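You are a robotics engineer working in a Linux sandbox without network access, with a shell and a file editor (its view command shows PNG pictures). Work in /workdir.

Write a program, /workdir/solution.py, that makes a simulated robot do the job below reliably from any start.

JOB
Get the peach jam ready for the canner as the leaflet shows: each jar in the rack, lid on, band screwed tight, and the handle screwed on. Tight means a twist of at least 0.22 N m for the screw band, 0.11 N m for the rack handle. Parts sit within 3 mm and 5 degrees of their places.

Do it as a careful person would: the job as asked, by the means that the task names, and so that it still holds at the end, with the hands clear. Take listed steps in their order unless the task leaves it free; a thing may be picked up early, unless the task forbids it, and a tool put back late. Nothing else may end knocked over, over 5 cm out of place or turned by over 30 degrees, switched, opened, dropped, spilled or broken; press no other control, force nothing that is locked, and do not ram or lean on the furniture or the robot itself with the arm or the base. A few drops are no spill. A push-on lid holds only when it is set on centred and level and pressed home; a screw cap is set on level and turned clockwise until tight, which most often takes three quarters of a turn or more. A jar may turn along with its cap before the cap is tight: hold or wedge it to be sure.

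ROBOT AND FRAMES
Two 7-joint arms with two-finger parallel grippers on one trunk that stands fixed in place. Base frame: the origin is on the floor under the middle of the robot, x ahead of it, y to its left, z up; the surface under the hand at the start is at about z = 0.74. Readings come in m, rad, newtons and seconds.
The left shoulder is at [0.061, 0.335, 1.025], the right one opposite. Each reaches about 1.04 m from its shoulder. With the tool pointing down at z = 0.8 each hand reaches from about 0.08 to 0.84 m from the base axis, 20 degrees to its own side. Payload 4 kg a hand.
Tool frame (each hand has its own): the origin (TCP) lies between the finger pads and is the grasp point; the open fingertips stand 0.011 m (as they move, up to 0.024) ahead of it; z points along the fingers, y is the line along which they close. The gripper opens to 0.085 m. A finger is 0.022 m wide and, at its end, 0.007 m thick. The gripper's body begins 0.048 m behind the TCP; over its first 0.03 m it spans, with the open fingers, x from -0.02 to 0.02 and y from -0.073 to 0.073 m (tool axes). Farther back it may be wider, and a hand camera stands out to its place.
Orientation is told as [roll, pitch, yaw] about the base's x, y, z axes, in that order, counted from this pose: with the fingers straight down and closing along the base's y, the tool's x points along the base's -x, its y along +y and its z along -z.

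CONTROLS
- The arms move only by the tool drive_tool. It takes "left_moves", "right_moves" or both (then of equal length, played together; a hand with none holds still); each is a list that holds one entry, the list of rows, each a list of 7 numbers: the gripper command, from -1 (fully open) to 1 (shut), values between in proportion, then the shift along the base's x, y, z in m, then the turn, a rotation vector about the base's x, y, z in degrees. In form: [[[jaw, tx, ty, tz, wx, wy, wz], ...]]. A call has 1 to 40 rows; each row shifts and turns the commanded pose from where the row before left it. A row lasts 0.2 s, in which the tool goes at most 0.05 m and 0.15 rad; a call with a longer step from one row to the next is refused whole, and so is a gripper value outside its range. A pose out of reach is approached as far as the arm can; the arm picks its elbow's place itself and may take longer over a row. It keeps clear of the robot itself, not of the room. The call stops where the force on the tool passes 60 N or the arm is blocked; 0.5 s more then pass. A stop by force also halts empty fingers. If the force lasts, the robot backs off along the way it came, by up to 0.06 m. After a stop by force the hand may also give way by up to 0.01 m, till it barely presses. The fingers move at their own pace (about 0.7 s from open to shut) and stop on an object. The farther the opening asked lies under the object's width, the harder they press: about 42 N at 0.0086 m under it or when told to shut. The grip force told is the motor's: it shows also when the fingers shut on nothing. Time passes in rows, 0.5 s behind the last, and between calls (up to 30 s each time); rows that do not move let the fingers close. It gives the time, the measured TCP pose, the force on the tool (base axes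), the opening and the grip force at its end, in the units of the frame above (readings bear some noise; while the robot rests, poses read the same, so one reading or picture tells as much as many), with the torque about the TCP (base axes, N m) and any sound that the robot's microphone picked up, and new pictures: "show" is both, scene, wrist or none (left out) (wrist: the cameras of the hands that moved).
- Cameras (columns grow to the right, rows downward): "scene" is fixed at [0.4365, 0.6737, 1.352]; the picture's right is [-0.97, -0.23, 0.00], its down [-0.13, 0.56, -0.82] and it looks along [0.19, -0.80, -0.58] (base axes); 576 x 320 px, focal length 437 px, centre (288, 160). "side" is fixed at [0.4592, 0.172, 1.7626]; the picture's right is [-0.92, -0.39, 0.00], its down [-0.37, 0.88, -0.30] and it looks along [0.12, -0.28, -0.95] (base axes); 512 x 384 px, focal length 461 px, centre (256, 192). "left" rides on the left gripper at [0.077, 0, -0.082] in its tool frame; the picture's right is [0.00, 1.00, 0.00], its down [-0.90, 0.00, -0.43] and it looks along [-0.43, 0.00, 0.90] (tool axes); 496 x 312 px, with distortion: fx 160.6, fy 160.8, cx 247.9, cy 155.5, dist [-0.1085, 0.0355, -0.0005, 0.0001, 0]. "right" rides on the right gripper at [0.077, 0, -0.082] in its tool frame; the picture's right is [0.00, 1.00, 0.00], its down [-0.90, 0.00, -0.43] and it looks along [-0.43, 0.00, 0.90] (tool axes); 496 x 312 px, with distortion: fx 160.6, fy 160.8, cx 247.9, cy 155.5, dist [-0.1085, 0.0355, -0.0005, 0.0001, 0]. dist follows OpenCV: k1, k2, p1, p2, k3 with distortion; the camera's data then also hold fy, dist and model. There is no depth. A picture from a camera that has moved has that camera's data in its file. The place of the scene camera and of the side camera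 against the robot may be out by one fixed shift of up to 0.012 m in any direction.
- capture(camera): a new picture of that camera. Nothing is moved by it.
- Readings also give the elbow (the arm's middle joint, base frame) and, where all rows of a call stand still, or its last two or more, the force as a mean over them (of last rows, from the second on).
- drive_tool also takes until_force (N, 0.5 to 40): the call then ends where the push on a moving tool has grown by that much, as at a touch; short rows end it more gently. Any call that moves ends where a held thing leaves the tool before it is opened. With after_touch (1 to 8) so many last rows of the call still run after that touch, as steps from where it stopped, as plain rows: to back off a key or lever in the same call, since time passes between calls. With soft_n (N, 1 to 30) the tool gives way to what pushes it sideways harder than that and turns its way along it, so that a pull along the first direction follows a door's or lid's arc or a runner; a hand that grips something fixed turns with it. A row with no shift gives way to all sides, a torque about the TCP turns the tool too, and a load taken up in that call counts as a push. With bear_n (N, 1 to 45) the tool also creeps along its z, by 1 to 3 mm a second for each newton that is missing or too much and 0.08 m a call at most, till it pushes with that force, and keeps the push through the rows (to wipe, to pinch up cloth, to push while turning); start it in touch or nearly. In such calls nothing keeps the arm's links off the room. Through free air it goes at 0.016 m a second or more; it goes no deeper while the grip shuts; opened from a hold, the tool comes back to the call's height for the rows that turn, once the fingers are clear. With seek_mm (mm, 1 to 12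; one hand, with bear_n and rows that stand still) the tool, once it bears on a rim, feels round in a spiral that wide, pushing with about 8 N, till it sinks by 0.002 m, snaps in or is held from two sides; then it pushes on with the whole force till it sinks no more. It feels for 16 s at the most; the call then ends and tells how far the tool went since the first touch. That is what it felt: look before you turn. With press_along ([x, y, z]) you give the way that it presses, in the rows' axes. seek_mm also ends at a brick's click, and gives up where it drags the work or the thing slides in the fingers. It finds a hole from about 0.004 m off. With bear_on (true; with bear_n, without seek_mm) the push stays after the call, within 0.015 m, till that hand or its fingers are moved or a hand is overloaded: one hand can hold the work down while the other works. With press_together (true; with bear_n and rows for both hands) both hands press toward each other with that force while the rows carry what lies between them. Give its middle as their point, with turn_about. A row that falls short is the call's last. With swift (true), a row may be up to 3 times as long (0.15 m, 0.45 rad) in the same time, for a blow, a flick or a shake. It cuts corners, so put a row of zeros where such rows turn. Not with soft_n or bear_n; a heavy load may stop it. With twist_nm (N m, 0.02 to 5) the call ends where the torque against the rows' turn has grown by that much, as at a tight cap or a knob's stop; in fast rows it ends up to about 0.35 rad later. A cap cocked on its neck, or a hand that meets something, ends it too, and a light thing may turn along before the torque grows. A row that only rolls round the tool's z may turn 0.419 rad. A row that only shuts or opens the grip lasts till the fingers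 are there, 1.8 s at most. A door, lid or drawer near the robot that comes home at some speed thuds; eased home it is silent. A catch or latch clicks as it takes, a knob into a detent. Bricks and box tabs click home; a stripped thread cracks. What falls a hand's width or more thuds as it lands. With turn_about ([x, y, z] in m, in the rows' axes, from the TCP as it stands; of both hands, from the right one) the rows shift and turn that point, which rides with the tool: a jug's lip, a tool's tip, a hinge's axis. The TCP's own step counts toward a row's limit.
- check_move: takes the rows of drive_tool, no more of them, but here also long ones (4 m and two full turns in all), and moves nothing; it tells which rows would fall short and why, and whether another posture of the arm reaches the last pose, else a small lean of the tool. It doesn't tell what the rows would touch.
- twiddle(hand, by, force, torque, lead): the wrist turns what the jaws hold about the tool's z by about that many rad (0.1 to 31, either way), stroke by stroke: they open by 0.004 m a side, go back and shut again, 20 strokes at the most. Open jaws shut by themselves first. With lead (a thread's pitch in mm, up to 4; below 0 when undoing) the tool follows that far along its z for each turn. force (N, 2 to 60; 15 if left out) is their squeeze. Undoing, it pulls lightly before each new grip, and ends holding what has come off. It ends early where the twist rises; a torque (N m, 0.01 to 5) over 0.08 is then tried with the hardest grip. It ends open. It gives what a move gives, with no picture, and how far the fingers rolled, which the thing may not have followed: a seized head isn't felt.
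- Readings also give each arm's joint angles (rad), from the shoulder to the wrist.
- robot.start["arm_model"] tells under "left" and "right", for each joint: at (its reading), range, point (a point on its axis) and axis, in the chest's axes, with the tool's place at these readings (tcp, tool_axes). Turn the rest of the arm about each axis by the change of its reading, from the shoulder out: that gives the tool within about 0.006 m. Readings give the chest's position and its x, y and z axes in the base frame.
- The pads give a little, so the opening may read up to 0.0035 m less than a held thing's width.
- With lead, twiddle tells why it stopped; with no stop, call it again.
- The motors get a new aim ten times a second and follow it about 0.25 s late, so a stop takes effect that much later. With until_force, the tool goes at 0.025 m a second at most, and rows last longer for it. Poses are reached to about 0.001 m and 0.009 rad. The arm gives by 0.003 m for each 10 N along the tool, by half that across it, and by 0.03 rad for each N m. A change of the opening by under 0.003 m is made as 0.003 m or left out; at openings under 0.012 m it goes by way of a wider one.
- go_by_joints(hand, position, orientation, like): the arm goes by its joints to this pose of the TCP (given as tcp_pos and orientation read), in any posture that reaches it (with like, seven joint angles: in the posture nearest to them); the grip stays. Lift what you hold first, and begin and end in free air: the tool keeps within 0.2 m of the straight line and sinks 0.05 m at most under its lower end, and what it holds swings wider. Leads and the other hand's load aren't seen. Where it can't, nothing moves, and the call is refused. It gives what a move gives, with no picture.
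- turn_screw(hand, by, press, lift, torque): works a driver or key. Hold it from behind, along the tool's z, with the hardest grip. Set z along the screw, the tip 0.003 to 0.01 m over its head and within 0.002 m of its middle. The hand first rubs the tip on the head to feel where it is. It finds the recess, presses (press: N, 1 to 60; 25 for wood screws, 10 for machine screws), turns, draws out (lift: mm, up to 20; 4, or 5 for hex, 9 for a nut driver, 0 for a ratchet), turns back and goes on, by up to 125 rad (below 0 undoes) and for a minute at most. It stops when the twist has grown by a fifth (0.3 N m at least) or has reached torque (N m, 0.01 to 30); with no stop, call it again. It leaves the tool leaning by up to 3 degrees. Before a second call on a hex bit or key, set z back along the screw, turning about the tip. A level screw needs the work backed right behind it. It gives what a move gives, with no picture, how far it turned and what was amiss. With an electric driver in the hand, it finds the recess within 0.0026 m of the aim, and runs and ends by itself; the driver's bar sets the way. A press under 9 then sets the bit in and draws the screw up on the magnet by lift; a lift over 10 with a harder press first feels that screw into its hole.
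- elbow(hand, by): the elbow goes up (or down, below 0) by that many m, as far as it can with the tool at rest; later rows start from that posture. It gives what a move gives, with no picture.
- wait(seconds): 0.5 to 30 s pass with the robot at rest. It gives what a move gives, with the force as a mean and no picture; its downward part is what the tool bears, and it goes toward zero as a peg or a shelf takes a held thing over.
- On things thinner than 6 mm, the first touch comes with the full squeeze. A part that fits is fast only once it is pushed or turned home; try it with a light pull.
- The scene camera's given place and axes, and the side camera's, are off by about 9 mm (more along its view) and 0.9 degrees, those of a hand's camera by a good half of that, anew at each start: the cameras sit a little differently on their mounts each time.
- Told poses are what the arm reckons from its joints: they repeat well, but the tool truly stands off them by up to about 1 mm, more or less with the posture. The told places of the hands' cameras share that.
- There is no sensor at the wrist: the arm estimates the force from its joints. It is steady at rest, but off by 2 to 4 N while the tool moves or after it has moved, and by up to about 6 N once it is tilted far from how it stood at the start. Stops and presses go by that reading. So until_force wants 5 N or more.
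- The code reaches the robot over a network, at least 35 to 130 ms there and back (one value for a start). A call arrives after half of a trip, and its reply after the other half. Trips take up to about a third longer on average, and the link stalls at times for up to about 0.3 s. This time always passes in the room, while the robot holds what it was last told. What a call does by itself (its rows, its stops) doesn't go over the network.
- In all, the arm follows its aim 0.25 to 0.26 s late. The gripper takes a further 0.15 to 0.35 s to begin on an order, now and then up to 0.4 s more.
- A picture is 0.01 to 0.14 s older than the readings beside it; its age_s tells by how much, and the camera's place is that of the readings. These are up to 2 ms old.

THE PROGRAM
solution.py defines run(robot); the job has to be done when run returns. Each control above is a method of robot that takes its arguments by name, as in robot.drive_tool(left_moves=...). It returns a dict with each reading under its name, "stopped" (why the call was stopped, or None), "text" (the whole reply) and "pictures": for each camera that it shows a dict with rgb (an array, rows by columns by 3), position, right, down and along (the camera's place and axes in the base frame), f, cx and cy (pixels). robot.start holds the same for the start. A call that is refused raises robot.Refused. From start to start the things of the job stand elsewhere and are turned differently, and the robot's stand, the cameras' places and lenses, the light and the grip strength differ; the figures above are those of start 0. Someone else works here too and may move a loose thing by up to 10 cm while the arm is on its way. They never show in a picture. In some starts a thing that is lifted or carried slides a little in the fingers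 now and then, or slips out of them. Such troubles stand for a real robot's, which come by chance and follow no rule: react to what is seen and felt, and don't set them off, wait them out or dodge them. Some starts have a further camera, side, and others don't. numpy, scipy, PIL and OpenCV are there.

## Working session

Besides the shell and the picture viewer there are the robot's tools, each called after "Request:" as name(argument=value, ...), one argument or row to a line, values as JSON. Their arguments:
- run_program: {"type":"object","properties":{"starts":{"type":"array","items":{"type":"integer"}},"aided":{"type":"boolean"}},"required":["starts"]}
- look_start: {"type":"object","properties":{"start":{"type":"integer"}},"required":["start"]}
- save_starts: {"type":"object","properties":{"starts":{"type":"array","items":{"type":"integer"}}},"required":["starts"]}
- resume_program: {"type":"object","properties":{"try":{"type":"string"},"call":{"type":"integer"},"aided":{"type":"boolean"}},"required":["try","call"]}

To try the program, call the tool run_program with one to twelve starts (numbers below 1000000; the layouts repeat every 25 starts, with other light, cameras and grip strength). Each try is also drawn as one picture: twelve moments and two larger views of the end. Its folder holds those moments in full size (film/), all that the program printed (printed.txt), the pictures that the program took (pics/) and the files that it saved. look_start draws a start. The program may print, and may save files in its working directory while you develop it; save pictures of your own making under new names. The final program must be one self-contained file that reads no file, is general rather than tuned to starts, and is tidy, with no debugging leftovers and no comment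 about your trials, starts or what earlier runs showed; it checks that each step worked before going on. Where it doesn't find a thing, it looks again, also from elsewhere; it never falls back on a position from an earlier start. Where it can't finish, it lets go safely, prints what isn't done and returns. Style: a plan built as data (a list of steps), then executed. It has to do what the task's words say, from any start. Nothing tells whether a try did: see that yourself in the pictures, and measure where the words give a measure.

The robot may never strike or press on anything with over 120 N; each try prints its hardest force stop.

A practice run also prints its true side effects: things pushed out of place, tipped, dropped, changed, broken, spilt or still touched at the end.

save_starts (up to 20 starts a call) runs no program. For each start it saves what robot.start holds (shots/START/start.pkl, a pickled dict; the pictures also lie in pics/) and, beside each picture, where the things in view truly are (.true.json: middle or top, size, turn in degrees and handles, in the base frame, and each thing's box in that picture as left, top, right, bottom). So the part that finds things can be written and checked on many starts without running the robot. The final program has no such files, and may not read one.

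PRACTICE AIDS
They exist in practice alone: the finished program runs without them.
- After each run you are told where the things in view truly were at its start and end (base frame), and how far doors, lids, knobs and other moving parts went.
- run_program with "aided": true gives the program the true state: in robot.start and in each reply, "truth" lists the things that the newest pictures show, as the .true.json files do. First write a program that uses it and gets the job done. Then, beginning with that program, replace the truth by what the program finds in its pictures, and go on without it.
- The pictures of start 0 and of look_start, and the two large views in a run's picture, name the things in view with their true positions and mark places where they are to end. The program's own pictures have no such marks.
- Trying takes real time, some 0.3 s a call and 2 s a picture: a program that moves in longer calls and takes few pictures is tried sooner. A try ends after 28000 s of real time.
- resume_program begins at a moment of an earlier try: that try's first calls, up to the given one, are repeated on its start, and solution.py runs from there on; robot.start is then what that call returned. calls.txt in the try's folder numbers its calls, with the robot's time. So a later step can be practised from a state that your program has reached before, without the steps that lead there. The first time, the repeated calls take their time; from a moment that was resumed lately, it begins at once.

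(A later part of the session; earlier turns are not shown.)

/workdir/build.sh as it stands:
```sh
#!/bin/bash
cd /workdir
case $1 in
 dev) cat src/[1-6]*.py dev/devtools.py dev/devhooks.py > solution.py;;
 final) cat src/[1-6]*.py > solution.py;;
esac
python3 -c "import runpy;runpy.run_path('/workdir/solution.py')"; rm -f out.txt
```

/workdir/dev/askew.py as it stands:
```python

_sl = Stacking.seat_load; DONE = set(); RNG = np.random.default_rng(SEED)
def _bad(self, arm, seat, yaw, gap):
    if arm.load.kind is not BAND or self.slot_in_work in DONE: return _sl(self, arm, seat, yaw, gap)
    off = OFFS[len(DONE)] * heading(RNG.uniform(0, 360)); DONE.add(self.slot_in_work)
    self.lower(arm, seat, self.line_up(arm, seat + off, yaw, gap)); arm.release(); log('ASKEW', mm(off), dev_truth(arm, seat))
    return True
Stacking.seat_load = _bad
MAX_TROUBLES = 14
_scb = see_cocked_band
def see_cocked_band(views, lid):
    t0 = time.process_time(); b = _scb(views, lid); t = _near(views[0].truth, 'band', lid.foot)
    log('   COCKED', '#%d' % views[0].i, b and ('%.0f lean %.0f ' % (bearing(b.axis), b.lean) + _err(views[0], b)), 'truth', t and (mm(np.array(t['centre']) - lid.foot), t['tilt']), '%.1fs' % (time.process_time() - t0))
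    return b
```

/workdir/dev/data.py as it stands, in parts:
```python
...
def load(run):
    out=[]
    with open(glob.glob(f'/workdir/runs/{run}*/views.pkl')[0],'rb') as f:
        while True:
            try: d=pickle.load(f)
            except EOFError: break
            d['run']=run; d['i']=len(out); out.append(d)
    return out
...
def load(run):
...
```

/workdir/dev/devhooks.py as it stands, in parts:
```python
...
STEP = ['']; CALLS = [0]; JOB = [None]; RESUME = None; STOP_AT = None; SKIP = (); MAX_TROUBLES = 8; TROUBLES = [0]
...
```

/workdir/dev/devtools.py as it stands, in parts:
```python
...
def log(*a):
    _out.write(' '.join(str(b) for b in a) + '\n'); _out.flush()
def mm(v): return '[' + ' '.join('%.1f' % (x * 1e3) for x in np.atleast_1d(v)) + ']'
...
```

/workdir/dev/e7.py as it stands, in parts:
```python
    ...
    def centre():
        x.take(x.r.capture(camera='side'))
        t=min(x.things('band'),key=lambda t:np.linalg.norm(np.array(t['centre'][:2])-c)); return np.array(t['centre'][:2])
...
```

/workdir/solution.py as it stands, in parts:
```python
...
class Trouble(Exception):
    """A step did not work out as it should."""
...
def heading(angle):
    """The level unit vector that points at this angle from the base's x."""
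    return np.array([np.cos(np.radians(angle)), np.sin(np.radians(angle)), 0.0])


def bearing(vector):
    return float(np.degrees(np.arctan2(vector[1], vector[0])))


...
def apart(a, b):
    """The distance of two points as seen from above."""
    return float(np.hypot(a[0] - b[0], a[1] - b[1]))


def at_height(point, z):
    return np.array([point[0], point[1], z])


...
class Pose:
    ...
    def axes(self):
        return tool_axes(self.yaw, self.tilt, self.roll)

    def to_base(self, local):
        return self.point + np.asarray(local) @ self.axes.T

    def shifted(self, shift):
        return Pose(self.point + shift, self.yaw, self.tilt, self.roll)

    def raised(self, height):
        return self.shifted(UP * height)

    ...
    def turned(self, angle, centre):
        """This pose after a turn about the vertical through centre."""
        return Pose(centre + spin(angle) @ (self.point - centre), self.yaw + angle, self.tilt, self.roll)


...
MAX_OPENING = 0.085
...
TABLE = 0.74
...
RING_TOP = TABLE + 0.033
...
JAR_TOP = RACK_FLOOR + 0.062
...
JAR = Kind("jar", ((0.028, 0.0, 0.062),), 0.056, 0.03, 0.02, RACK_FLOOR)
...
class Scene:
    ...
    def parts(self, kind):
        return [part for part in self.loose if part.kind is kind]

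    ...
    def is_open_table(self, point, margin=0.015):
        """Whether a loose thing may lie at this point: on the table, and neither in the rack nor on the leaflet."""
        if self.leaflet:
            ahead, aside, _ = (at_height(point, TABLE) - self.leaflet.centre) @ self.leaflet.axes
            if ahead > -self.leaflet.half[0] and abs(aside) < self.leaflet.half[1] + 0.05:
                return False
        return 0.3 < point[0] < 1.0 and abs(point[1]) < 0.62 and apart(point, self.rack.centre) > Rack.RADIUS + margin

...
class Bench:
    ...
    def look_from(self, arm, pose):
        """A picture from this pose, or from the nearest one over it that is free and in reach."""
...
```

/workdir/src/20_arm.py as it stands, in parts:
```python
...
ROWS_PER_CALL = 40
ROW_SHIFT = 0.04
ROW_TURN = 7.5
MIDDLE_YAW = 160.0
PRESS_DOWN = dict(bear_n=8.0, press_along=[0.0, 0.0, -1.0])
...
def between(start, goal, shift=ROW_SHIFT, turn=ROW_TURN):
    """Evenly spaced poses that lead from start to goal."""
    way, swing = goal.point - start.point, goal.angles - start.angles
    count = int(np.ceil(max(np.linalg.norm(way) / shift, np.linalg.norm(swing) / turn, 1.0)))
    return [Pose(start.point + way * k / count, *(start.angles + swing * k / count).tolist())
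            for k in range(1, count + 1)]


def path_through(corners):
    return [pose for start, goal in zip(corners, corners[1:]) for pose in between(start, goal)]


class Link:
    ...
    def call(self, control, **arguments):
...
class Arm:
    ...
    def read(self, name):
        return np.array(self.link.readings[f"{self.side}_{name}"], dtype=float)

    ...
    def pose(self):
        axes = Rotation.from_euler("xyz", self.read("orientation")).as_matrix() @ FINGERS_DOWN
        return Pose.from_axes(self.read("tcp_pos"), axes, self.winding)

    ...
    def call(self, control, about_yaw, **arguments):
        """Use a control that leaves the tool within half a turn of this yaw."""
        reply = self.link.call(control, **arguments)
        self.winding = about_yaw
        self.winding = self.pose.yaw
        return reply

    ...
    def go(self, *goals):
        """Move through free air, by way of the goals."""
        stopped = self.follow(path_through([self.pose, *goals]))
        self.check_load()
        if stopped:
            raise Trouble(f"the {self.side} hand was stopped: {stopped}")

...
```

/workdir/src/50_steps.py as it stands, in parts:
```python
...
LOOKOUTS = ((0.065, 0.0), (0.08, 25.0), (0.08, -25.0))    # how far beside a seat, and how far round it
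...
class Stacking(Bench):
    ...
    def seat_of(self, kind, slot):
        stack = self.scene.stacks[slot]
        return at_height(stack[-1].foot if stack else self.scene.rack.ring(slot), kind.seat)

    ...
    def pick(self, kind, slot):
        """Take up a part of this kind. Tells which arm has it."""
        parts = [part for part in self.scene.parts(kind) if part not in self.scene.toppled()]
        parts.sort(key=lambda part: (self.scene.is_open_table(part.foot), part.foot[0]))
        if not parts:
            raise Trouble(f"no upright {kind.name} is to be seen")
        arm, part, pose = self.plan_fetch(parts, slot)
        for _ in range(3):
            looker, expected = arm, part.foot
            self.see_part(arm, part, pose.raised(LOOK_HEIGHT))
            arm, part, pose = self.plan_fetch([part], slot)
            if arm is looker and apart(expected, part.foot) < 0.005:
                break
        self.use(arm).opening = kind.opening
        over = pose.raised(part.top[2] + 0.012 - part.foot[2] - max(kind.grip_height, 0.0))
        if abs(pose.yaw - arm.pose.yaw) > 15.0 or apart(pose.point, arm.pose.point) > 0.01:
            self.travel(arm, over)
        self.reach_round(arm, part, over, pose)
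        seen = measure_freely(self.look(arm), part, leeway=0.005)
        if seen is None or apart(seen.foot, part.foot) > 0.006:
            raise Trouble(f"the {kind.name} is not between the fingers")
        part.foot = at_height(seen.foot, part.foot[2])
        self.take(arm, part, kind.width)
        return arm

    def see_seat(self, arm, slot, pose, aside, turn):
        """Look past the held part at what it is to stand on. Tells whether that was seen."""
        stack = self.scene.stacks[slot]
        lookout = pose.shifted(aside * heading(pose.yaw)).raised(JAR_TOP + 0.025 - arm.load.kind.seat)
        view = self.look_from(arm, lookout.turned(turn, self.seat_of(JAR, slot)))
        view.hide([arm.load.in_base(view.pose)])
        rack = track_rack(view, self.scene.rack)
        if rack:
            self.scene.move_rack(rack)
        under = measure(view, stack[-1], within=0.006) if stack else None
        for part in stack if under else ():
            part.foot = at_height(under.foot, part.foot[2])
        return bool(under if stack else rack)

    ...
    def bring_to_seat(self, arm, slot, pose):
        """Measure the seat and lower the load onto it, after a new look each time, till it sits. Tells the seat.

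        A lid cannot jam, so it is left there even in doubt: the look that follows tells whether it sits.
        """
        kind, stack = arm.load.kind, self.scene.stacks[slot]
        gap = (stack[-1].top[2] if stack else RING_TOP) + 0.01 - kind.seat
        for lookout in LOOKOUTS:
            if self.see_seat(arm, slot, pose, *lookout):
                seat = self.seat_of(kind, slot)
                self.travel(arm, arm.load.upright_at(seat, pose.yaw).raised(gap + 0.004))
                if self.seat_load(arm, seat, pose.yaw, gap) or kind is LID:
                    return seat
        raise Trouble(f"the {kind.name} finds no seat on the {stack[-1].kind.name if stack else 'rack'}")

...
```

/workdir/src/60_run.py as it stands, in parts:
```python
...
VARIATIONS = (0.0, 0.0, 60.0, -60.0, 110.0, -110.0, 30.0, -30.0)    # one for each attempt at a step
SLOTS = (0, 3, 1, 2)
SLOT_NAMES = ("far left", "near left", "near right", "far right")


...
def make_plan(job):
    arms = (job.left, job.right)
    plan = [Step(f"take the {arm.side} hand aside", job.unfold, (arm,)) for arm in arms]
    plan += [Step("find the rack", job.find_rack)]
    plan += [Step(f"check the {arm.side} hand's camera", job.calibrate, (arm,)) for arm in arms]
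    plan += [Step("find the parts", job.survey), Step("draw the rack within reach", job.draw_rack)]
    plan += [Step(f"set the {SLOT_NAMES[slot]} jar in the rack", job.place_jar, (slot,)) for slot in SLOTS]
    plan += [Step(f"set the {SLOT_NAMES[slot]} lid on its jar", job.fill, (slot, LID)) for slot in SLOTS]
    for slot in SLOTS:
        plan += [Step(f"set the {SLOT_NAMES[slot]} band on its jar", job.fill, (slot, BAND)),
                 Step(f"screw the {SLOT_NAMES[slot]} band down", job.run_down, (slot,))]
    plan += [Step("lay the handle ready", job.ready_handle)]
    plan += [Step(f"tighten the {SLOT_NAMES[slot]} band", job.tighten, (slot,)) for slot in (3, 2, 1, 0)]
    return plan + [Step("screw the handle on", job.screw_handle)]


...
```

```bash
cd /workdir && python3 - <<'EOF'
def sub(p,a,b):
    s=open(p).read(); assert s.count(a)==1,(p,a,s.count(a)); open(p,'w').write(s.replace(a,b))
p='src/20_arm.py'
sub(p,'''ROW_SHIFT = 0.04
''','''ROW_SHIFT = 0.04
CARRY_SHIFT = 0.02
''')
sub(p,'''def path_through(corners):
    return [pose for start, goal in zip(corners, corners[1:]) for pose in between(start, goal)]
''','''def path_through(corners, shift):
    return [pose for start, goal in zip(corners, corners[1:]) for pose in between(start, goal, shift)]
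''')
sub(p,'''path_through([self.pose, *goals]))''','''path_through([self.pose, *goals], CARRY_SHIFT if self.load else ROW_SHIFT))''')
p='src/50_steps.py'
sub(p,'''        parts.sort(key=lambda part: (self.scene.is_open_table(part.foot), part.foot[0]))
''','''        parts.sort(key=lambda part: (self.scene.is_open_table(part.foot),
                                     apart(part.foot, self.seat_of(JAR, slot)) if kind is JAR else part.foot[0]))
''')
sub(p,'''    def see_seat(self, arm, slot, pose, aside, turn):
        """Look past the held part at what it is to stand on. Tells whether that was seen."""
        stack = self.scene.stacks[slot]
        lookout = pose.shifted(aside * heading(pose.yaw)).raised(JAR_TOP + 0.025 - arm.load.kind.seat)
        view = self.look_from(arm, lookout.turned(turn, self.seat_of(JAR, slot)))
''','''    def lookouts(self, arm, slot, pose):
        """Poses from which to see the seat of the load. A jar, being glass, is kept low and on its straight way."""
        kind, seat = arm.load.kind, self.seat_of(JAR, slot)
        if kind is JAR:
            yield pose.shifted(0.1 * heading(bearing(arm.pose.point - pose.point))).raised(RING_TOP + 0.014 - kind.seat)
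        for aside, turn in LOOKOUTS:
            yield pose.shifted(aside * heading(pose.yaw)).raised(JAR_TOP + 0.025 - kind.seat).turned(turn, seat)

    def see_seat(self, arm, slot, lookout):
        """Look past the held part at what it is to stand on. Tells whether that was seen."""
        stack, view = self.scene.stacks[slot], self.look_from(arm, lookout)
''')
sub(p,'''        for lookout in LOOKOUTS:
            if self.see_seat(arm, slot, pose, *lookout):
''','''        for lookout in self.lookouts(arm, slot, pose):
            if self.see_seat(arm, slot, lookout):
''')
p='src/60_run.py'
sub(p,'''SLOTS = (0, 3, 1, 2)
''','''SLOTS = (0, 3, 1, 2)
JAR_SLOTS = (3, 2, 0, 1)    # those farthest from the tray first, so that no jar passes over another
''')
sub(p,'''job.place_jar, (slot,)) for slot in SLOTS]''','''job.place_jar, (slot,)) for slot in JAR_SLOTS]''')
EOF
grep -n "path_through" src/*.py dev/devhooks.py dev/askew.py
cat > dev/drop.py <<'EOF'


# ---- practice only: let each jar fall once on its way ----
STOP_AT = 11; MAX_TROUBLES = 12
DROPPED = set(); _rng = [None]
_follow = Arm.follow
def _jars(arm):
    T = [t for c in ('scene',) for t in arm.link.call('capture', camera=c).get('truth') or [] if 'jam jar' in t['name']]
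    return T
def _drop_follow(self, poses, **options):
    names = []; f = sys._getframe(1)
    while f: names.append(f.f_code.co_name); f = f.f_back
    if not (self.load and self.load.kind is JAR and 'bring_to_seat' in names and 'travel' in names and STEP[0] not in DROPPED):
        return _follow(self, poses, **options)
    if _rng[0] is None: _rng[0] = np.random.default_rng(int(abs(JOB[0].scene.rack.centre[1]) * 1e6))
    seat = JOB[0].seat_of(JAR, JOB[0].slot_in_work)
    if not hasattr(self, 'fall') or self.fall[0] != STEP[0]: self.fall = (STEP[0], _rng[0].uniform(0.1, 0.95) * apart(self.pose.point, seat))
    k = next((i for i, p in enumerate(poses) if apart(p.point, seat) < self.fall[1]), None)
    if k is None: return _follow(self, poses, **options)
    DROPPED.add(STEP[0])
    P = [self.pose, *poses[:k + 2]]
    jaw = lambda o: float(np.clip(1.0 - 2.0 * o / MAX_OPENING, -1.0, 1.0))
    rows = [[jaw(0.062 if i >= k else self.opening), *(b.point - a.point).tolist(), *Rotation.from_matrix(b.axes @ a.axes.T).as_rotvec(degrees=True).tolist()] for i, (a, b) in enumerate(zip(P, P[1:]))]
    self.call('drive_tool', (P[0].yaw + P[-1].yaw) / 2, **{self.side + '_moves': [rows]})
    foot = self.pose.to_base(self.load.foot); self.opening = 0.062
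    heard = self.link.call('wait', seconds=6.0)['text']
    T = _jars(self); known = JOB[0].scene.parts(JAR) + [s[0] for s in JOB[0].scene.stacks if s]
    new = [t for t in T if all(apart(t['centre'], p.foot) > 0.004 for p in known)]
    log('DROP', STEP[0][:24], 'foot z %.3f' % foot[2], 'off rack %.3f' % apart(foot, JOB[0].scene.rack.centre), 'crash' * ('crash' in heard), [(mm(np.array(t['centre']) - at_height(foot, TABLE)), t['tilt']) for t in new])
    if any(t['centre'][2] < 0.5 for t in T) or 'crash' in heard: raise SystemExit
    self.load = None
    raise Trouble('the jar was dropped for practice')
Arm.follow = _drop_follow
EOF
./build.sh dev && cat dev/drop.py >> solution.py && python3 -c "import runpy;runpy.run_path('solution.py')"; rm -f out.txt
```

```text
src/20_arm.py:26:def path_through(corners, shift):
src/20_arm.py:154:        stopped = self.follow(path_through([self.pose, *goals], CARRY_SHIFT if self.load else ROW_SHIFT))
```

Request:
run_program(
  starts=[17,12,3,20,9,1,14,22],
  aided=true,
)

```text
start 17: the program ran to its end; ended at 706 s after 391 calls; force stops 0; side effects: none; picture: runs/047_start17/film.png
truly, at the start (base frame, m): small canning rack middle [0.706, -0.042, 0.757], turned -78.0 degrees; little peach jam jar middle [0.7, 0.243, 0.775], turned -90.0 degrees; flat canning lid middle [0.616, -0.237, 0.763], turned -89.0 degrees; little peach jam jar middle [0.7, 0.152, 0.775], turned -90.0 degrees; flat canning lid middle [0.617, -0.315, 0.763], turned -89.0 degrees; little peach jam jar middle [0.609, 0.243, 0.775], turned -90.0 degrees; flat canning lid middle [0.694, -0.236, 0.763], turned -89.0 degrees; little peach jam jar middle [0.609, 0.152, 0.775], turned -90.0 degrees; flat canning lid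 middle [0.695, -0.314, 0.763], turned -89.0 degrees; screw band middle [0.618, -0.393, 0.755], turned -89.0 degrees; screw band middle [0.696, -0.392, 0.755], turned -89.0 degrees; screw band middle [0.772, -0.235, 0.755], turned -89.0 degrees; screw band middle [0.773, -0.313, 0.755], turned -89.0 degrees; rack handle middle [0.759, -0.409, 0.758], turned -86.0 degrees; lid drying board middle [0.695, -0.314, 0.753], turned -89.0 degrees; blue enamel jar tray middle [0.655, 0.198, 0.745], turned -90.0 degrees
truly, at the end (base frame, m): small canning rack middle [0.67, -0.042, 0.757], turned -77.0 degrees; little peach jam jar middle [0.703, 0.009, 0.78], turned -88.0 degrees; flat canning lid middle [0.616, -0.237, 0.763], turned -89.0 degrees; little peach jam jar middle [0.638, -0.092, 0.78], turned 173.0 degrees; flat canning lid middle [0.617, -0.315, 0.763], turned -89.0 degrees; little peach jam jar middle [0.621, -0.01, 0.78], turned -108.0 degrees; flat canning lid middle [0.694, -0.236, 0.763], turned -89.0 degrees; little peach jam jar middle [0.722, -0.073, 0.78], turned -40.0 degrees; flat canning lid middle [0.695, -0.314, 0.763], turned -89.0 degrees; screw band middle [0.618, -0.393, 0.755], turned -89.0 degrees; screw band middle [0.696, -0.392, 0.755], turned -89.0 degrees; screw band middle [0.772, -0.235, 0.755], turned -89.0 degrees; screw band middle [0.773, -0.313, 0.755], turned -89.0 degrees; rack handle middle [0.759, -0.409, 0.758], turned -86.0 degrees; water bottle middle [0.65, 0.66, 0.906], turned 90.0 degrees; pill dish middle [0.37, 0.68, 0.81], turned 0.0 degrees
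Trouble in 'set the far right jar in the rack': the jar was dropped for practice.
Trouble in 'set the near right jar in the rack': the jar was dropped for practice.
Trouble in 'set the far left jar in the rack': the jar was dropped for practice.
Trouble in 'set the near left jar in the rack': the jar was dropped for practice.
The jars are ready for the canner.

start 12: the program ran to its end; ended at 936 s after 487 calls; force stops 0; side effects: none; picture: runs/047_start12/film.png
truly, at the start (base frame, m): small canning rack middle [0.646, -0.017, 0.757], turned -87.0 degrees; little peach jam jar middle [0.65, 0.245, 0.775], turned -90.0 degrees; flat canning lid middle [0.537, -0.222, 0.763], turned -90.0 degrees; little peach jam jar middle [0.65, 0.155, 0.775], turned -90.0 degrees; flat canning lid middle [0.537, -0.3, 0.763], turned -90.0 degrees; little peach jam jar middle [0.56, 0.245, 0.775], turned -90.0 degrees; flat canning lid middle [0.615, -0.222, 0.763], turned -90.0 degrees; little peach jam jar middle [0.56, 0.155, 0.775], turned -90.0 degrees; flat canning lid middle [0.615, -0.3, 0.763], turned -90.0 degrees; screw band middle [0.526, -0.484, 0.747], turned 79.0 degrees; screw band middle [0.782, -0.342, 0.747], turned 24.0 degrees; screw band middle [0.693, -0.222, 0.755], turned -90.0 degrees; screw band middle [0.693, -0.3, 0.755], turned -90.0 degrees; rack handle middle [0.602, -0.406, 0.761], turned -104.0 degrees; blue enamel jar tray middle [0.605, 0.2, 0.745], turned -90.0 degrees; lid drying board middle [0.615, -0.3, 0.753], turned -90.0 degrees
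truly, at the end (base frame, m): small canning rack middle [0.631, -0.017, 0.757], turned -88.0 degrees; little peach jam jar middle [0.672, 0.026, 0.78], turned -31.0 degrees; flat canning lid middle [0.537, -0.222, 0.763], turned -90.0 degrees; little peach jam jar middle [0.675, -0.057, 0.78], turned -44.0 degrees; flat canning lid middle [0.537, -0.3, 0.763], turned -90.0 degrees; little peach jam jar middle [0.588, 0.024, 0.78], turned -169.0 degrees; flat canning lid middle [0.615, -0.222, 0.763], turned -90.0 degrees; little peach jam jar middle [0.592, -0.06, 0.78], turned -84.0 degrees; flat canning lid middle [0.615, -0.3, 0.763], turned -90.0 degrees; screw band middle [0.526, -0.484, 0.747], turned 79.0 degrees; screw band middle [0.782, -0.342, 0.747], turned 24.0 degrees; screw band middle [0.693, -0.222, 0.755], turned -90.0 degrees; screw band middle [0.693, -0.3, 0.755], turned -90.0 degrees; rack handle middle [0.602, -0.406, 0.761], turned -104.0 degrees; lid middle [0.6, 0.66, 1.01], turned 90.0 degrees; water bottle middle [0.6, 0.66, 0.906], turned 90.0 degrees
Trouble in 'set the far right jar in the rack': the jar was dropped for practice.
Trouble in 'set the near right jar in the rack': the jar was dropped for practice.
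Trouble in 'set the far left jar in the rack': the jar was dropped for practice.
Trouble in 'set the near left jar in the rack': the jar was dropped for practice.
The jars are ready for the canner.

start 3: the program ran to its end; ended at 858 s after 430 calls; force stops 0; side effects: none; picture: runs/047_start3/film.png
truly, at the start (base frame, m): small canning rack middle [0.593, 0.116, 0.757], turned -97.0 degrees; little peach jam jar middle [0.6, 0.395, 0.775], turned -90.0 degrees; flat canning lid middle [0.487, -0.072, 0.763], turned -90.0 degrees; little peach jam jar middle [0.6, 0.305, 0.775], turned -90.0 degrees; flat canning lid middle [0.487, -0.15, 0.763], turned -90.0 degrees; little peach jam jar middle [0.51, 0.395, 0.775], turned -90.0 degrees; flat canning lid middle [0.565, -0.072, 0.763], turned -90.0 degrees; little peach jam jar middle [0.51, 0.305, 0.775], turned -90.0 degrees; flat canning lid middle [0.565, -0.15, 0.763], turned -90.0 degrees; screw band middle [0.397, -0.208, 0.747], turned 10.0 degrees; screw band middle [0.581, -0.242, 0.755], turned -101.0 degrees; screw band middle [0.643, -0.072, 0.755], turned -90.0 degrees; screw band middle [0.643, -0.15, 0.755], turned -90.0 degrees; rack handle middle [0.723, -0.236, 0.753], turned -30.0 degrees; blue enamel jar tray middle [0.555, 0.35, 0.745], turned -90.0 degrees; lid drying board middle [0.565, -0.15, 0.753], turned -90.0 degrees
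truly, at the end (base frame, m): small canning rack middle [0.592, 0.116, 0.757], turned -97.0 degrees; little peach jam jar middle [0.6, 0.395, 0.775], turned -90.0 degrees; flat canning lid middle [0.487, -0.072, 0.763], turned -90.0 degrees; little peach jam jar middle [0.629, 0.07, 0.78], turned 155.0 degrees; flat canning lid middle [0.487, -0.15, 0.763], turned -90.0 degrees; little peach jam jar middle [0.51, 0.395, 0.775], turned -90.0 degrees; flat canning lid middle [0.565, -0.072, 0.763], turned -90.0 degrees; little peach jam jar middle [0.523, 0.24, 0.778], turned -80.0 degrees; flat canning lid middle [0.565, -0.15, 0.763], turned -90.0 degrees; screw band middle [0.397, -0.208, 0.747], turned 10.0 degrees; screw band middle [0.581, -0.242, 0.755], turned -101.0 degrees; screw band middle [0.643, -0.072, 0.755], turned -90.0 degrees; screw band middle [0.643, -0.15, 0.755], turned -90.0 degrees; rack handle middle [0.723, -0.236, 0.753], turned -30.0 degrees; blue enamel jar tray middle [0.555, 0.35, 0.745], turned -90.0 degrees; small yellow t-shirt middle [0.812, 0.541, 0.774], its own corners (two of the hem, then the upper outer ends) [[0.812, 0.472, 0.742], [0.812, 0.529, 0.741], [0.906, 0.57, 0.741], [0.73, 0.482, 0.745]], the middle of its top edge [0.817, 0.632, 0.741], 21% lying open
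Trouble in 'set the far right jar in the rack': the jar was dropped for practice.
Trouble in 'set the near right jar in the rack': the jar was dropped for practice.
Trouble in 'set the near right jar in the rack': the jar is not between the fingers.
Trouble in 'set the near right jar in the rack': the jar is not between the fingers.
Trouble in 'set the near right jar in the rack': the jar is not between the fingers.
Trouble in 'set the near right jar in the rack': the jar is not where it was.
Trouble in 'set the near right jar in the rack': the jar is not between the fingers.
Trouble in 'set the near right jar in the rack': the jar is not where it was.
Trouble in 'set the near right jar in the rack': the jar is not between the fingers.
Not done: set the near right jar in the rack; set the far left jar in the rack; set the near left jar in the rack.

start 20: the program ran to its end; ended at 580 s after 328 calls; force stops 0; side effects: none; picture: runs/047_start20/film.png
truly, at the start (base frame, m): small canning rack middle [0.694, 0.035, 0.757], turned -89.0 degrees; little peach jam jar middle [0.7, 0.295, 0.775], turned -90.0 degrees; flat canning lid middle [0.587, -0.172, 0.763], turned -90.0 degrees; little peach jam jar middle [0.7, 0.205, 0.775], turned -90.0 degrees; flat canning lid middle [0.587, -0.25, 0.763], turned -90.0 degrees; little peach jam jar middle [0.61, 0.295, 0.775], turned -90.0 degrees; flat canning lid middle [0.665, -0.172, 0.763], turned -90.0 degrees; little peach jam jar middle [0.61, 0.205, 0.775], turned -90.0 degrees; flat canning lid middle [0.665, -0.25, 0.763], turned -90.0 degrees; screw band middle [0.618, -0.433, 0.747], turned 147.0 degrees; screw band middle [0.665, -0.328, 0.755], turned -90.0 degrees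; screw band middle [0.743, -0.172, 0.755], turned -90.0 degrees; screw band middle [0.83, -0.262, 0.747], turned 103.0 degrees; rack handle middle [0.673, -0.113, 0.758], turned -169.0 degrees; blue enamel jar tray middle [0.655, 0.25, 0.745], turned -90.0 degrees; lid drying board middle [0.665, -0.25, 0.753], turned -90.0 degrees
truly, at the end (base frame, m): small canning rack middle [0.657, 0.034, 0.757], turned -89.0 degrees; little peach jam jar middle [0.699, 0.077, 0.78], turned -34.0 degrees; flat canning lid middle [0.587, -0.172, 0.763], turned -90.0 degrees; little peach jam jar middle [0.699, -0.007, 0.78], turned -89.0 degrees; flat canning lid middle [0.587, -0.25, 0.763], turned -90.0 degrees; little peach jam jar middle [0.613, 0.074, 0.78], turned -115.0 degrees; flat canning lid middle [0.665, -0.172, 0.763], turned -90.0 degrees; little peach jam jar middle [0.615, -0.009, 0.78], turned -80.0 degrees; flat canning lid middle [0.665, -0.25, 0.763], turned -90.0 degrees; screw band middle [0.618, -0.433, 0.747], turned 147.0 degrees; screw band middle [0.665, -0.328, 0.755], turned -90.0 degrees; screw band middle [0.743, -0.172, 0.755], turned -90.0 degrees; screw band middle [0.83, -0.262, 0.747], turned 103.0 degrees; rack handle middle [0.673, -0.113, 0.758], turned -169.0 degrees; water bottle middle [0.65, 0.71, 0.906], turned 90.0 degrees; pill dish middle [0.37, 0.73, 0.81], turned 0.0 degrees
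Trouble in 'set the far right jar in the rack': the jar was dropped for practice.
Trouble in 'set the near right jar in the rack': the jar was dropped for practice.
Trouble in 'set the far left jar in the rack': the jar was dropped for practice.
Trouble in 'set the near left jar in the rack': the jar was dropped for practice.
The jars are ready for the canner.

start 9: the program ran to its end; ended at 1040 s after 514 calls; force stops 0; side effects: none; picture: runs/047_start9/film.png
truly, at the start (base frame, m): small canning rack middle [0.698, 0.113, 0.757], turned -90.0 degrees; little peach jam jar middle [0.683, 0.399, 0.775], turned -81.0 degrees; flat canning lid middle [0.602, -0.066, 0.763], turned -92.0 degrees; little peach jam jar middle [0.697, 0.309, 0.775], turned -81.0 degrees; flat canning lid middle [0.599, -0.144, 0.763], turned -92.0 degrees; little peach jam jar middle [0.593, 0.386, 0.775], turned -81.0 degrees; flat canning lid middle [0.68, -0.069, 0.763], turned -92.0 degrees; little peach jam jar middle [0.607, 0.296, 0.775], turned -81.0 degrees; flat canning lid middle [0.677, -0.147, 0.763], turned -92.0 degrees; screw band middle [0.664, -0.319, 0.747], turned -103.0 degrees; screw band middle [0.674, -0.225, 0.755], turned -92.0 degrees; screw band middle [0.758, -0.072, 0.755], turned -92.0 degrees; screw band middle [0.755, -0.15, 0.755], turned -92.0 degrees; rack handle middle [0.758, -0.268, 0.758], turned -102.0 degrees; blue enamel jar tray middle [0.645, 0.348, 0.745], turned -81.0 degrees; lid drying board middle [0.677, -0.147, 0.753], turned -92.0 degrees
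truly, at the end (base frame, m): small canning rack middle [0.668, 0.098, 0.757], turned -88.0 degrees; little peach jam jar middle [0.683, 0.399, 0.775], turned -81.0 degrees; flat canning lid middle [0.602, -0.066, 0.763], turned -92.0 degrees; little peach jam jar middle [0.713, 0.051, 0.792], turned -158.0 degrees; flat canning lid middle [0.599, -0.144, 0.763], turned -92.0 degrees; little peach jam jar middle [0.593, 0.386, 0.775], turned -81.0 degrees; flat canning lid middle [0.68, -0.069, 0.763], turned -92.0 degrees; little peach jam jar middle [0.612, 0.301, 0.775], turned -139.0 degrees; flat canning lid middle [0.677, -0.147, 0.763], turned -92.0 degrees; screw band middle [0.664, -0.319, 0.747], turned -103.0 degrees; screw band middle [0.674, -0.225, 0.755], turned -92.0 degrees; screw band middle [0.758, -0.072, 0.755], turned -92.0 degrees; screw band middle [0.755, -0.15, 0.755], turned -92.0 degrees; rack handle middle [0.758, -0.268, 0.758], turned -102.0 degrees; blue enamel jar tray middle [0.645, 0.348, 0.745], turned -81.0 degrees; water bottle middle [0.65, 0.81, 0.906], turned 90.0 degrees
Trouble in 'set the far right jar in the rack': the jar was dropped for practice.
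Trouble in 'set the far right jar in the rack': the left hand was stopped: stopped in row 1 (left hand): the arm was blocked; the commanded pose is now the measured one.
Trouble in 'set the far right jar in the rack': the left hand was stopped: stopped in row 1 (left hand): the arm was blocked; the commanded pose is now the measured one.
Trouble in 'set the far right jar in the rack': the left hand was stopped: stopped in row 1 (left hand): the arm was blocked; the commanded pose is now the measured one.
Trouble in 'set the far right jar in the rack': the left hand was stopped: stopped in row 1 (left hand): the arm was blocked; the commanded pose is now the measured one.
Trouble in 'set the far right jar in the rack': the left hand was stopped: stopped in row 1 (left hand): the arm was blocked; the commanded pose is now the measured one.
Trouble in 'set the far right jar in the rack': the left hand was stopped: stopped in row 1 (left hand): the arm was blocked; the commanded pose is now the measured one.
Trouble in 'set the far right jar in the rack': the left hand was stopped: stopped in row 1 (left hand): the arm was blocked; the commanded pose is now the measured one.
Not done: set the far right jar in the rack; set the near right jar in the rack; set the far left jar in the rack; set the near left jar in the rack.

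start 1: the program ran to its end; ended at 1369 s after 784 calls; force stops 0; side effects: none; picture: runs/047_start1/film.png
truly, at the start (base frame, m): small canning rack middle [0.648, 0.008, 0.757], turned -176.0 degrees; little peach jam jar middle [0.642, 0.29, 0.775], turned -93.0 degrees; flat canning lid middle [0.537, -0.172, 0.763], turned -90.0 degrees; little peach jam jar middle [0.637, 0.2, 0.775], turned -93.0 degrees; flat canning lid middle [0.537, -0.25, 0.763], turned -90.0 degrees; little peach jam jar middle [0.552, 0.296, 0.775], turned -93.0 degrees; flat canning lid middle [0.615, -0.172, 0.763], turned -90.0 degrees; little peach jam jar middle [0.546, 0.205, 0.775], turned -93.0 degrees; flat canning lid middle [0.615, -0.25, 0.763], turned -90.0 degrees; screw band middle [0.529, -0.432, 0.747], turned -13.0 degrees; screw band middle [0.615, -0.328, 0.755], turned -90.0 degrees; screw band middle [0.693, -0.172, 0.755], turned -90.0 degrees; screw band middle [0.693, -0.25, 0.755], turned -90.0 degrees; rack handle middle [0.693, -0.328, 0.805], turned -90.0 degrees; blue enamel jar tray middle [0.594, 0.248, 0.745], turned -93.0 degrees; lid drying board middle [0.615, -0.25, 0.753], turned -90.0 degrees
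truly, at the end (base frame, m): small canning rack middle [0.626, 0.001, 0.757], turned -174.0 degrees; little peach jam jar middle [0.663, 0.047, 0.78], turned -57.0 degrees; flat canning lid middle [0.537, -0.172, 0.763], turned -90.0 degrees; little peach jam jar middle [0.59, -0.045, 0.78], turned 112.0 degrees; flat canning lid middle [0.537, -0.25, 0.763], turned -90.0 degrees; little peach jam jar middle [0.58, 0.04, 0.78], turned 158.0 degrees; flat canning lid middle [0.615, -0.172, 0.763], turned -90.0 degrees; little peach jam jar middle [0.673, -0.035, 0.78], turned -125.0 degrees; flat canning lid middle [0.615, -0.25, 0.763], turned -90.0 degrees; screw band middle [0.529, -0.432, 0.747], turned -13.0 degrees; screw band middle [0.615, -0.328, 0.755], turned -90.0 degrees; screw band middle [0.693, -0.172, 0.755], turned -90.0 degrees; screw band middle [0.693, -0.25, 0.755], turned -90.0 degrees; rack handle middle [0.693, -0.328, 0.805], turned -90.0 degrees; water bottle middle [0.6, 0.71, 0.906], turned 90.0 degrees; pill dish middle [0.32, 0.73, 0.81], turned 0.0 degrees
Trouble in 'set the far right jar in the rack': the jar was dropped for practice.
Trouble in 'set the far right jar in the rack': the jar has slipped from the left hand.
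Trouble in 'set the near right jar in the rack': the jar has slipped from the left hand.
Trouble in 'set the near right jar in the rack': the jar was dropped for practice.
Trouble in 'set the near right jar in the rack': the jar is not between the fingers.
Trouble in 'set the near right jar in the rack': the jar is not between the fingers.
Trouble in 'set the far left jar in the rack': the jar was dropped for practice.
Trouble in 'set the far left jar in the rack': the jar is not between the fingers.
Trouble in 'set the near left jar in the rack': the jar was dropped for practice.
Trouble in 'set the near left jar in the rack': the jar is not where it was.
The jars are ready for the canner.

start 14: the program ran to its end; ended at 833 s after 455 calls; force stops 0; side effects: cr jar2 broken; spilled 78 ml or g; something was spilt; picture: runs/047_start14/film.png
truly, at the start (base frame, m): small canning rack middle [0.697, 0.127, 0.757], turned -86.0 degrees; little peach jam jar middle [0.7, 0.395, 0.775], turned -90.0 degrees; flat canning lid middle [0.587, -0.072, 0.763], turned -90.0 degrees; little peach jam jar middle [0.7, 0.305, 0.775], turned -90.0 degrees; flat canning lid middle [0.587, -0.15, 0.763], turned -90.0 degrees; little peach jam jar middle [0.61, 0.395, 0.775], turned -90.0 degrees; flat canning lid middle [0.665, -0.072, 0.763], turned -90.0 degrees; little peach jam jar middle [0.61, 0.305, 0.775], turned -90.0 degrees; flat canning lid middle [0.665, -0.15, 0.763], turned -90.0 degrees; screw band middle [0.505, -0.243, 0.747], turned 86.0 degrees; screw band middle [0.665, -0.228, 0.755], turned -90.0 degrees; screw band middle [0.743, -0.072, 0.755], turned -90.0 degrees; screw band middle [0.747, -0.16, 0.755], turned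 -157.0 degrees; rack handle middle [0.82, -0.249, 0.753], turned -9.0 degrees; lid drying board middle [0.665, -0.15, 0.753], turned -90.0 degrees; blue enamel jar tray middle [0.655, 0.35, 0.745], turned -90.0 degrees
truly, at the end (base frame, m): small canning rack middle [0.662, 0.12, 0.757], turned -81.0 degrees; little peach jam jar middle [0.698, 0.168, 0.78], turned -95.0 degrees; flat canning lid middle [0.587, -0.072, 0.763], turned -90.0 degrees; little peach jam jar middle [0.71, 0.087, 0.78], turned -133.0 degrees; flat canning lid middle [0.587, -0.15, 0.763], turned -90.0 degrees; little peach jam jar middle [31.35, 11.528, -59.987], turned -14.0 degrees; flat canning lid middle [0.665, -0.072, 0.763], turned -90.0 degrees; little peach jam jar middle [0.628, 0.073, 0.78], turned 90.0 degrees; flat canning lid middle [0.665, -0.15, 0.763], turned -90.0 degrees; screw band middle [0.505, -0.243, 0.747], turned 86.0 degrees; screw band middle [0.665, -0.228, 0.755], turned -90.0 degrees; screw band middle [0.743, -0.072, 0.755], turned -90.0 degrees; screw band middle [0.747, -0.16, 0.755], turned -157.0 degrees; rack handle middle [0.82, -0.249, 0.753], turned -9.0 degrees; blue enamel jar tray middle [0.655, 0.352, 0.745], turned -91.0 degrees; lid drying board middle [0.665, -0.15, 0.753], turned -90.0 degrees
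Trouble in 'set the far right jar in the rack': the jar was dropped for practice.
Trouble in 'set the far right jar in the rack': the jar has slipped from the left hand.
Trouble in 'set the near right jar in the rack': the jar has slipped from the left hand.
Trouble in 'set the near right jar in the rack': the jar was dropped for practice.
Trouble in 'set the far left jar in the rack': the jar was dropped for practice.

start 22: the program ran to its end; ended at 957 s after 533 calls; force stops 0; side effects: none; picture: runs/047_start22/film.png
truly, at the start (base frame, m): small canning rack middle [0.709, 0.119, 0.757], turned -91.0 degrees; little peach jam jar middle [0.683, 0.395, 0.775], turned -84.0 degrees; flat canning lid middle [0.591, -0.085, 0.763], turned -87.0 degrees; little peach jam jar middle [0.692, 0.305, 0.775], turned -84.0 degrees; flat canning lid middle [0.595, -0.163, 0.763], turned -87.0 degrees; little peach jam jar middle [0.593, 0.386, 0.775], turned -84.0 degrees; flat canning lid middle [0.669, -0.081, 0.763], turned -87.0 degrees; little peach jam jar middle [0.602, 0.296, 0.775], turned -84.0 degrees; flat canning lid middle [0.673, -0.159, 0.763], turned -87.0 degrees; screw band middle [0.493, -0.205, 0.747], turned -51.0 degrees; screw band middle [0.677, -0.237, 0.755], turned -87.0 degrees; screw band middle [0.747, -0.078, 0.755], turned -87.0 degrees; screw band middle [0.751, -0.155, 0.755], turned -87.0 degrees; rack handle middle [0.745, -0.009, 0.754], turned 98.0 degrees; lid drying board middle [0.673, -0.159, 0.753], turned -87.0 degrees; blue enamel jar tray middle [0.643, 0.346, 0.745], turned -84.0 degrees
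truly, at the end (base frame, m): small canning rack middle [0.676, 0.115, 0.757], turned -86.0 degrees; little peach jam jar middle [0.716, 0.161, 0.78], turned -61.0 degrees; flat canning lid middle [0.591, -0.085, 0.763], turned -87.0 degrees; little peach jam jar middle [0.721, 0.077, 0.78], turned -131.0 degrees; flat canning lid middle [0.595, -0.163, 0.763], turned -87.0 degrees; little peach jam jar middle [0.631, 0.155, 0.78], turned -85.0 degrees; flat canning lid middle [0.669, -0.081, 0.763], turned -87.0 degrees; little peach jam jar middle [0.637, 0.07, 0.78], turned -80.0 degrees; flat canning lid middle [0.673, -0.159, 0.763], turned -87.0 degrees; screw band middle [0.493, -0.205, 0.747], turned -51.0 degrees; screw band middle [0.677, -0.237, 0.755], turned -87.0 degrees; screw band middle [0.747, -0.078, 0.755], turned -87.0 degrees; screw band middle [0.751, -0.155, 0.755], turned -87.0 degrees; rack handle middle [0.745, -0.009, 0.754], turned 98.0 degrees; blue enamel jar tray middle [0.643, 0.346, 0.745], turned -84.0 degrees; water bottle middle [0.65, 0.81, 0.906], turned 90.0 degrees
Trouble in 'set the far right jar in the rack': the jar was dropped for practice.
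Trouble in 'set the far right jar in the rack': the jar is not between the fingers.
Trouble in 'set the near right jar in the rack': the jar was dropped for practice.
Trouble in 'set the near right jar in the rack': the jar is not between the fingers.
Trouble in 'set the near right jar in the rack': the jar is not between the fingers.
Trouble in 'set the near right jar in the rack': the jar is not between the fingers.
Trouble in 'set the far left jar in the rack': the jar was dropped for practice.
Trouble in 'set the near left jar in the rack': the jar was dropped for practice.
The jars are ready for the canner.
```

```bash
cd /workdir/runs; for s in 17 12 3 20 9 1 14 22; do echo "## $s"; grep -h "^DROP\|^TROUBLE" 047_start$s/out.txt | grep -v "dropped for practice" | sed 's/\[(.*\(.\{0\}\)(\x27fill.*//' | cut -c1-170 | sed 's/ set the//'; done
```

```text
## 17
DROP 7 far right jar  foot z 0.786 off rack 0.094  [('[-1.5 2.9 63.0]', 10)]
DROP 8 near right jar foot z 0.788 off rack 0.044  [('[4.4 6.1 64.0]', 2)]
DROP 9 far left jar i foot z 0.786 off rack 0.204  [('[-0.2 9.6 35.0]', 0)]
DROP 10 near left jar foot z 0.787 off rack 0.111  [('[2.2 18.1 31.0]', 0)]
## 12
DROP 7 far right jar  foot z 0.787 off rack 0.038  [('[-8.3 5.2 64.0]', 7)]
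DROP 8 near right jar foot z 0.788 off rack 0.046  [('[-7.0 5.9 64.0]', 1)]
DROP 9 far left jar i foot z 0.837 off rack 0.037  [('[29.6 183.3 31.0]', 90)]
DROP 10 near left jar foot z 0.786 off rack 0.181  [('[20.7 -4.1 43.0]', 54)]
## 3
DROP 7 far right jar  foot z 0.788 off rack 0.031  [('[-18.5 4.3 61.0]', 37)]
DROP 8 near right jar foot z 0.787 off rack 0.131  [('[1.0 13.5 38.0]', 20)]
TROUBLE call 198 the jar is not between the fingers 
TROUBLE call 238 the jar is not between the fingers 
TROUBLE call 277 the jar is not between the fingers 
TROUBLE call 316 the jar is not where it was 
TROUBLE call 347 the jar is not between the fingers 
TROUBLE call 386 the jar is not where it was 
TROUBLE call 426 the jar is not between the fingers 
## 20
DROP 7 far right jar  foot z 0.787 off rack 0.122  [('[0.1 27.1 38.0]', 8)]
DROP 8 near right jar foot z 0.787 off rack 0.049  [('[-1.5 15.9 40.0]', 0)]
DROP 9 far left jar i foot z 0.786 off rack 0.192  [('[0.0 12.4 35.0]', 0)]
DROP 10 near left jar foot z 0.787 off rack 0.148  [('[20.4 10.0 35.0]', 0)]
## 9
DROP 7 far right jar  foot z 0.787 off rack 0.059  [('[1.2 -10.8 52.0]', 57)]
TROUBLE call 135 the left hand was stopped: stopped in row 1 (left hand): the arm was blocked; the commanded pose is now the measured one 
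TROUBLE call 212 the left hand was stopped: stopped in row 1 (left hand): the arm was blocked; the commanded pose is now the measured one 
TROUBLE call 264 the left hand was stopped: stopped in row 1 (left hand): the arm was blocked; the commanded pose is now the measured one 
TROUBLE call 314 the left hand was stopped: stopped in row 1 (left hand): the arm was blocked; the commanded pose is now the measured one 
TROUBLE call 387 the left hand was stopped: stopped in row 1 (left hand): the arm was blocked; the commanded pose is now the measured one 
TROUBLE call 434 the left hand was stopped: stopped in row 1 (left hand): the arm was blocked; the commanded pose is now the measured one 
TROUBLE call 507 the left hand was stopped: stopped in row 1 (left hand): the arm was blocked; the commanded pose is now the measured one 
## 1
DROP 7 far right jar  foot z 0.787 off rack 0.081  [('[-29.0 48.7 35.0]', 93)]
TROUBLE call 139 the jar has slipped from the left hand 
TROUBLE call 227 the jar has slipped from the left hand [('place_jar', 2147), ('stand_up', 2138), ('lay_down', 2081), ('travel', 1427), ('check_load', 558)]
DROP 8 near right jar foot z 0.787 off rack 0.089  [('[-2.5 19.9 37.0]', 18)]
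TROUBLE call 338 the jar is not between the fingers 
TROUBLE call 372 the jar is not between the fingers 
DROP 9 far left jar i foot z 0.836 off rack 0.111  [('[6.1 4.3 36.0]', 13)]
TROUBLE call 553 the jar is not between the fingers 
DROP 10 near left jar foot z 0.787 off rack 0.087  [('[2.7 4.8 63.0]', 7)]
TROUBLE call 681 the jar is not where it was 
## 14
DROP 7 far right jar  foot z 0.788 off rack 0.045  [('[-0.2 23.7 64.0]', 2)]
TROUBLE call 146 the jar has slipped from the left hand 
TROUBLE call 203 the jar has slipped from the left hand 
DROP 8 near right jar foot z 0.802 off rack 0.030  [('[1.7 7.4 64.0]', 1)]
DROP 9 far left jar i foot z 0.787 off rack 0.214  [('[-24.4 53.2 35.0]', 0)]
DROP 10 near left jar foot z 0.787 off rack 0.084 crash [('[30736.8 11339.5 -60727.0]', 65)]
## 22
DROP 7 far right jar  foot z 0.787 off rack 0.041  [('[1.1 15.3 64.0]', 1)]
TROUBLE call 121 the jar is not between the fingers 
DROP 8 near right jar foot z 0.787 off rack 0.104  [('[-4.7 16.1 36.0]', 12)]
TROUBLE call 215 the jar is not between the fingers 
TROUBLE call 242 the jar is not between the fingers 
TROUBLE call 278 the jar is not between the fingers 
DROP 9 far left jar i foot z 0.787 off rack 0.245  [('[12.0 59.9 33.0]', 88)]
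DROP 10 near left jar foot z 0.787 off rack 0.088  [('[-2.2 31.8 36.0]', 13)]
```

```bash
cd /workdir/runs && sed -n '/^DROP/,$p' 047_start9/out.txt | sed -n 1,22p | cut -c1-260; cd ../dev; cat > t61.py <<'EOF'
from t30 import *
D=load('047_start9'); ims=[]
for d in D:
    if 'see_toppled' in d['tag'] and len(ims)<4: ims.append(cv2.imdecode(d['pic']['rgb'],1) if d['pic']['rgb'].ndim<3 else d['pic']['rgb'])
cv2.imwrite('../v/a.png',np.vstack([np.hstack(ims[:2]),np.hstack(ims[2:4])])[...,::-1])
EOF
python3 t61.py
```

```text
DROP 7 set the far right jar  foot z 0.787 off rack 0.059  [('[1.2 -10.8 52.0]', 57)]
TROUBLE call 64 the jar was dropped for practice [('place_jar', 2148), ('fill', 1816), ('set_down', 1774), ('bring_to_seat', 1763), ('travel', 1427), ('_drop_follow', 2610)]
     left t 133.9 [0.707  0.0741 0.8359] [80.   0.1  0.1] F [-0.4  0.  -0.6] T [0.03 0.19 0.  ] w 0.062 0.1 j [ 0.4  1.2  0.1  0.6 -0.1  1.4  1.4]
     rack #21 shift [0.0 -1.9] -0.4 err [0.1 -0.6]
     measure review #22 jar 0.36 NONE, prior err [-1.3 8.1 -12.0] lean 0/57
     measure review #23 jar 0.23 NONE, prior err [-1.3 8.1 -12.0] lean 0/57
     review [] []
     survey board [ 0.6765 -0.1472  0.753 ] leaflet True missing [0, 0, 0, 0] b[664.7 -319.2] b[675.3 -224.4] h[810.3 -293.2] j[593.7 385.7] j[607.2 296.2] j[683.1 399.7] b[757.8 -73.3] l[677.5 -146.9] b[754.4 -150.4] l[680.4 -69.3] l[599.2 -144.5] l[602.2 -66
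     measure see_part #44 jar 0.72 shift [-0.4 0.4 0.0] err [-0.2 0.6 0.0] lean 0/0
     exact reach_round left [0.9 -0.8 0.1]0.3 [-0.6 0.3 -0.7]0.1 [0.6 0.1 0.9]0.2 [-0.3 0.0 -0.5]0.4 j [-0.   0.8  0.   1.4 -0.2  1.   1.7]
     measure_freely pick #45 jar 0.76 shift [0.2 0.2 0.0] err [0.0 0.8 0.0] lean 0/0
     take left [607.0 296.8 744.0] [90. -9.  0.] w 0.0554
   ! 135 stopped in row 1 (left hand): the arm was blocked; the commanded pose is now the measured one
TROUBLE call 135 the left hand was stopped: stopped in row 1 (left hand): the arm was blocked; the commanded pose is now the measured one [('place_jar', 2148), ('fill', 1816), ('set_down', 1774), ('bring_to_seat', 1763), ('travel', 1429)]
     left t 276.4 [0.7113 0.0746 0.8449] [100.1  -9.3  -0.8] F [0.2 0.1 3. ] T [0.09 0.17 0.01] w 0.0554 27.5 j [ 0.3  1.1  0.1  0.8 -0.2  1.2  1.2]
     feel put_back short [-3.2] left [90. -9. -0.] F [-1.  0.  1.] w 0.0554
     measure review #48 jar 0.28 NONE, prior err [-0.8 6.4 -12.0] lean 0/77
     measure review #49 jar 0.21 NONE, prior err [-0.8 6.4 -12.0] lean 0/77
     review [] []
     survey board [ 0.676  -0.1476  0.753 ] leaflet True missing [0, 0, 0, 0] h[811.8 -294.1] b[665.1 -319.6] b[674.9 -224.9] j[593.5 385.5] j[606.7 292.8] j[683.5 399.0] b[758.4 -73.2] l[602.6 -66.4] l[677.6 -147.1] l[599.9 -143.9] l[680.4 -69.5] b[754.3 -150
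     measure see_part #70 jar 0.93 NONE, prior err [-0.3 -0.2 0.0] lean 0/0
     measure see_part #71 jar 0.76 shift [-0.6 0.1 0.0] err [-0.8 -0.2 0.0] lean 0/0
```

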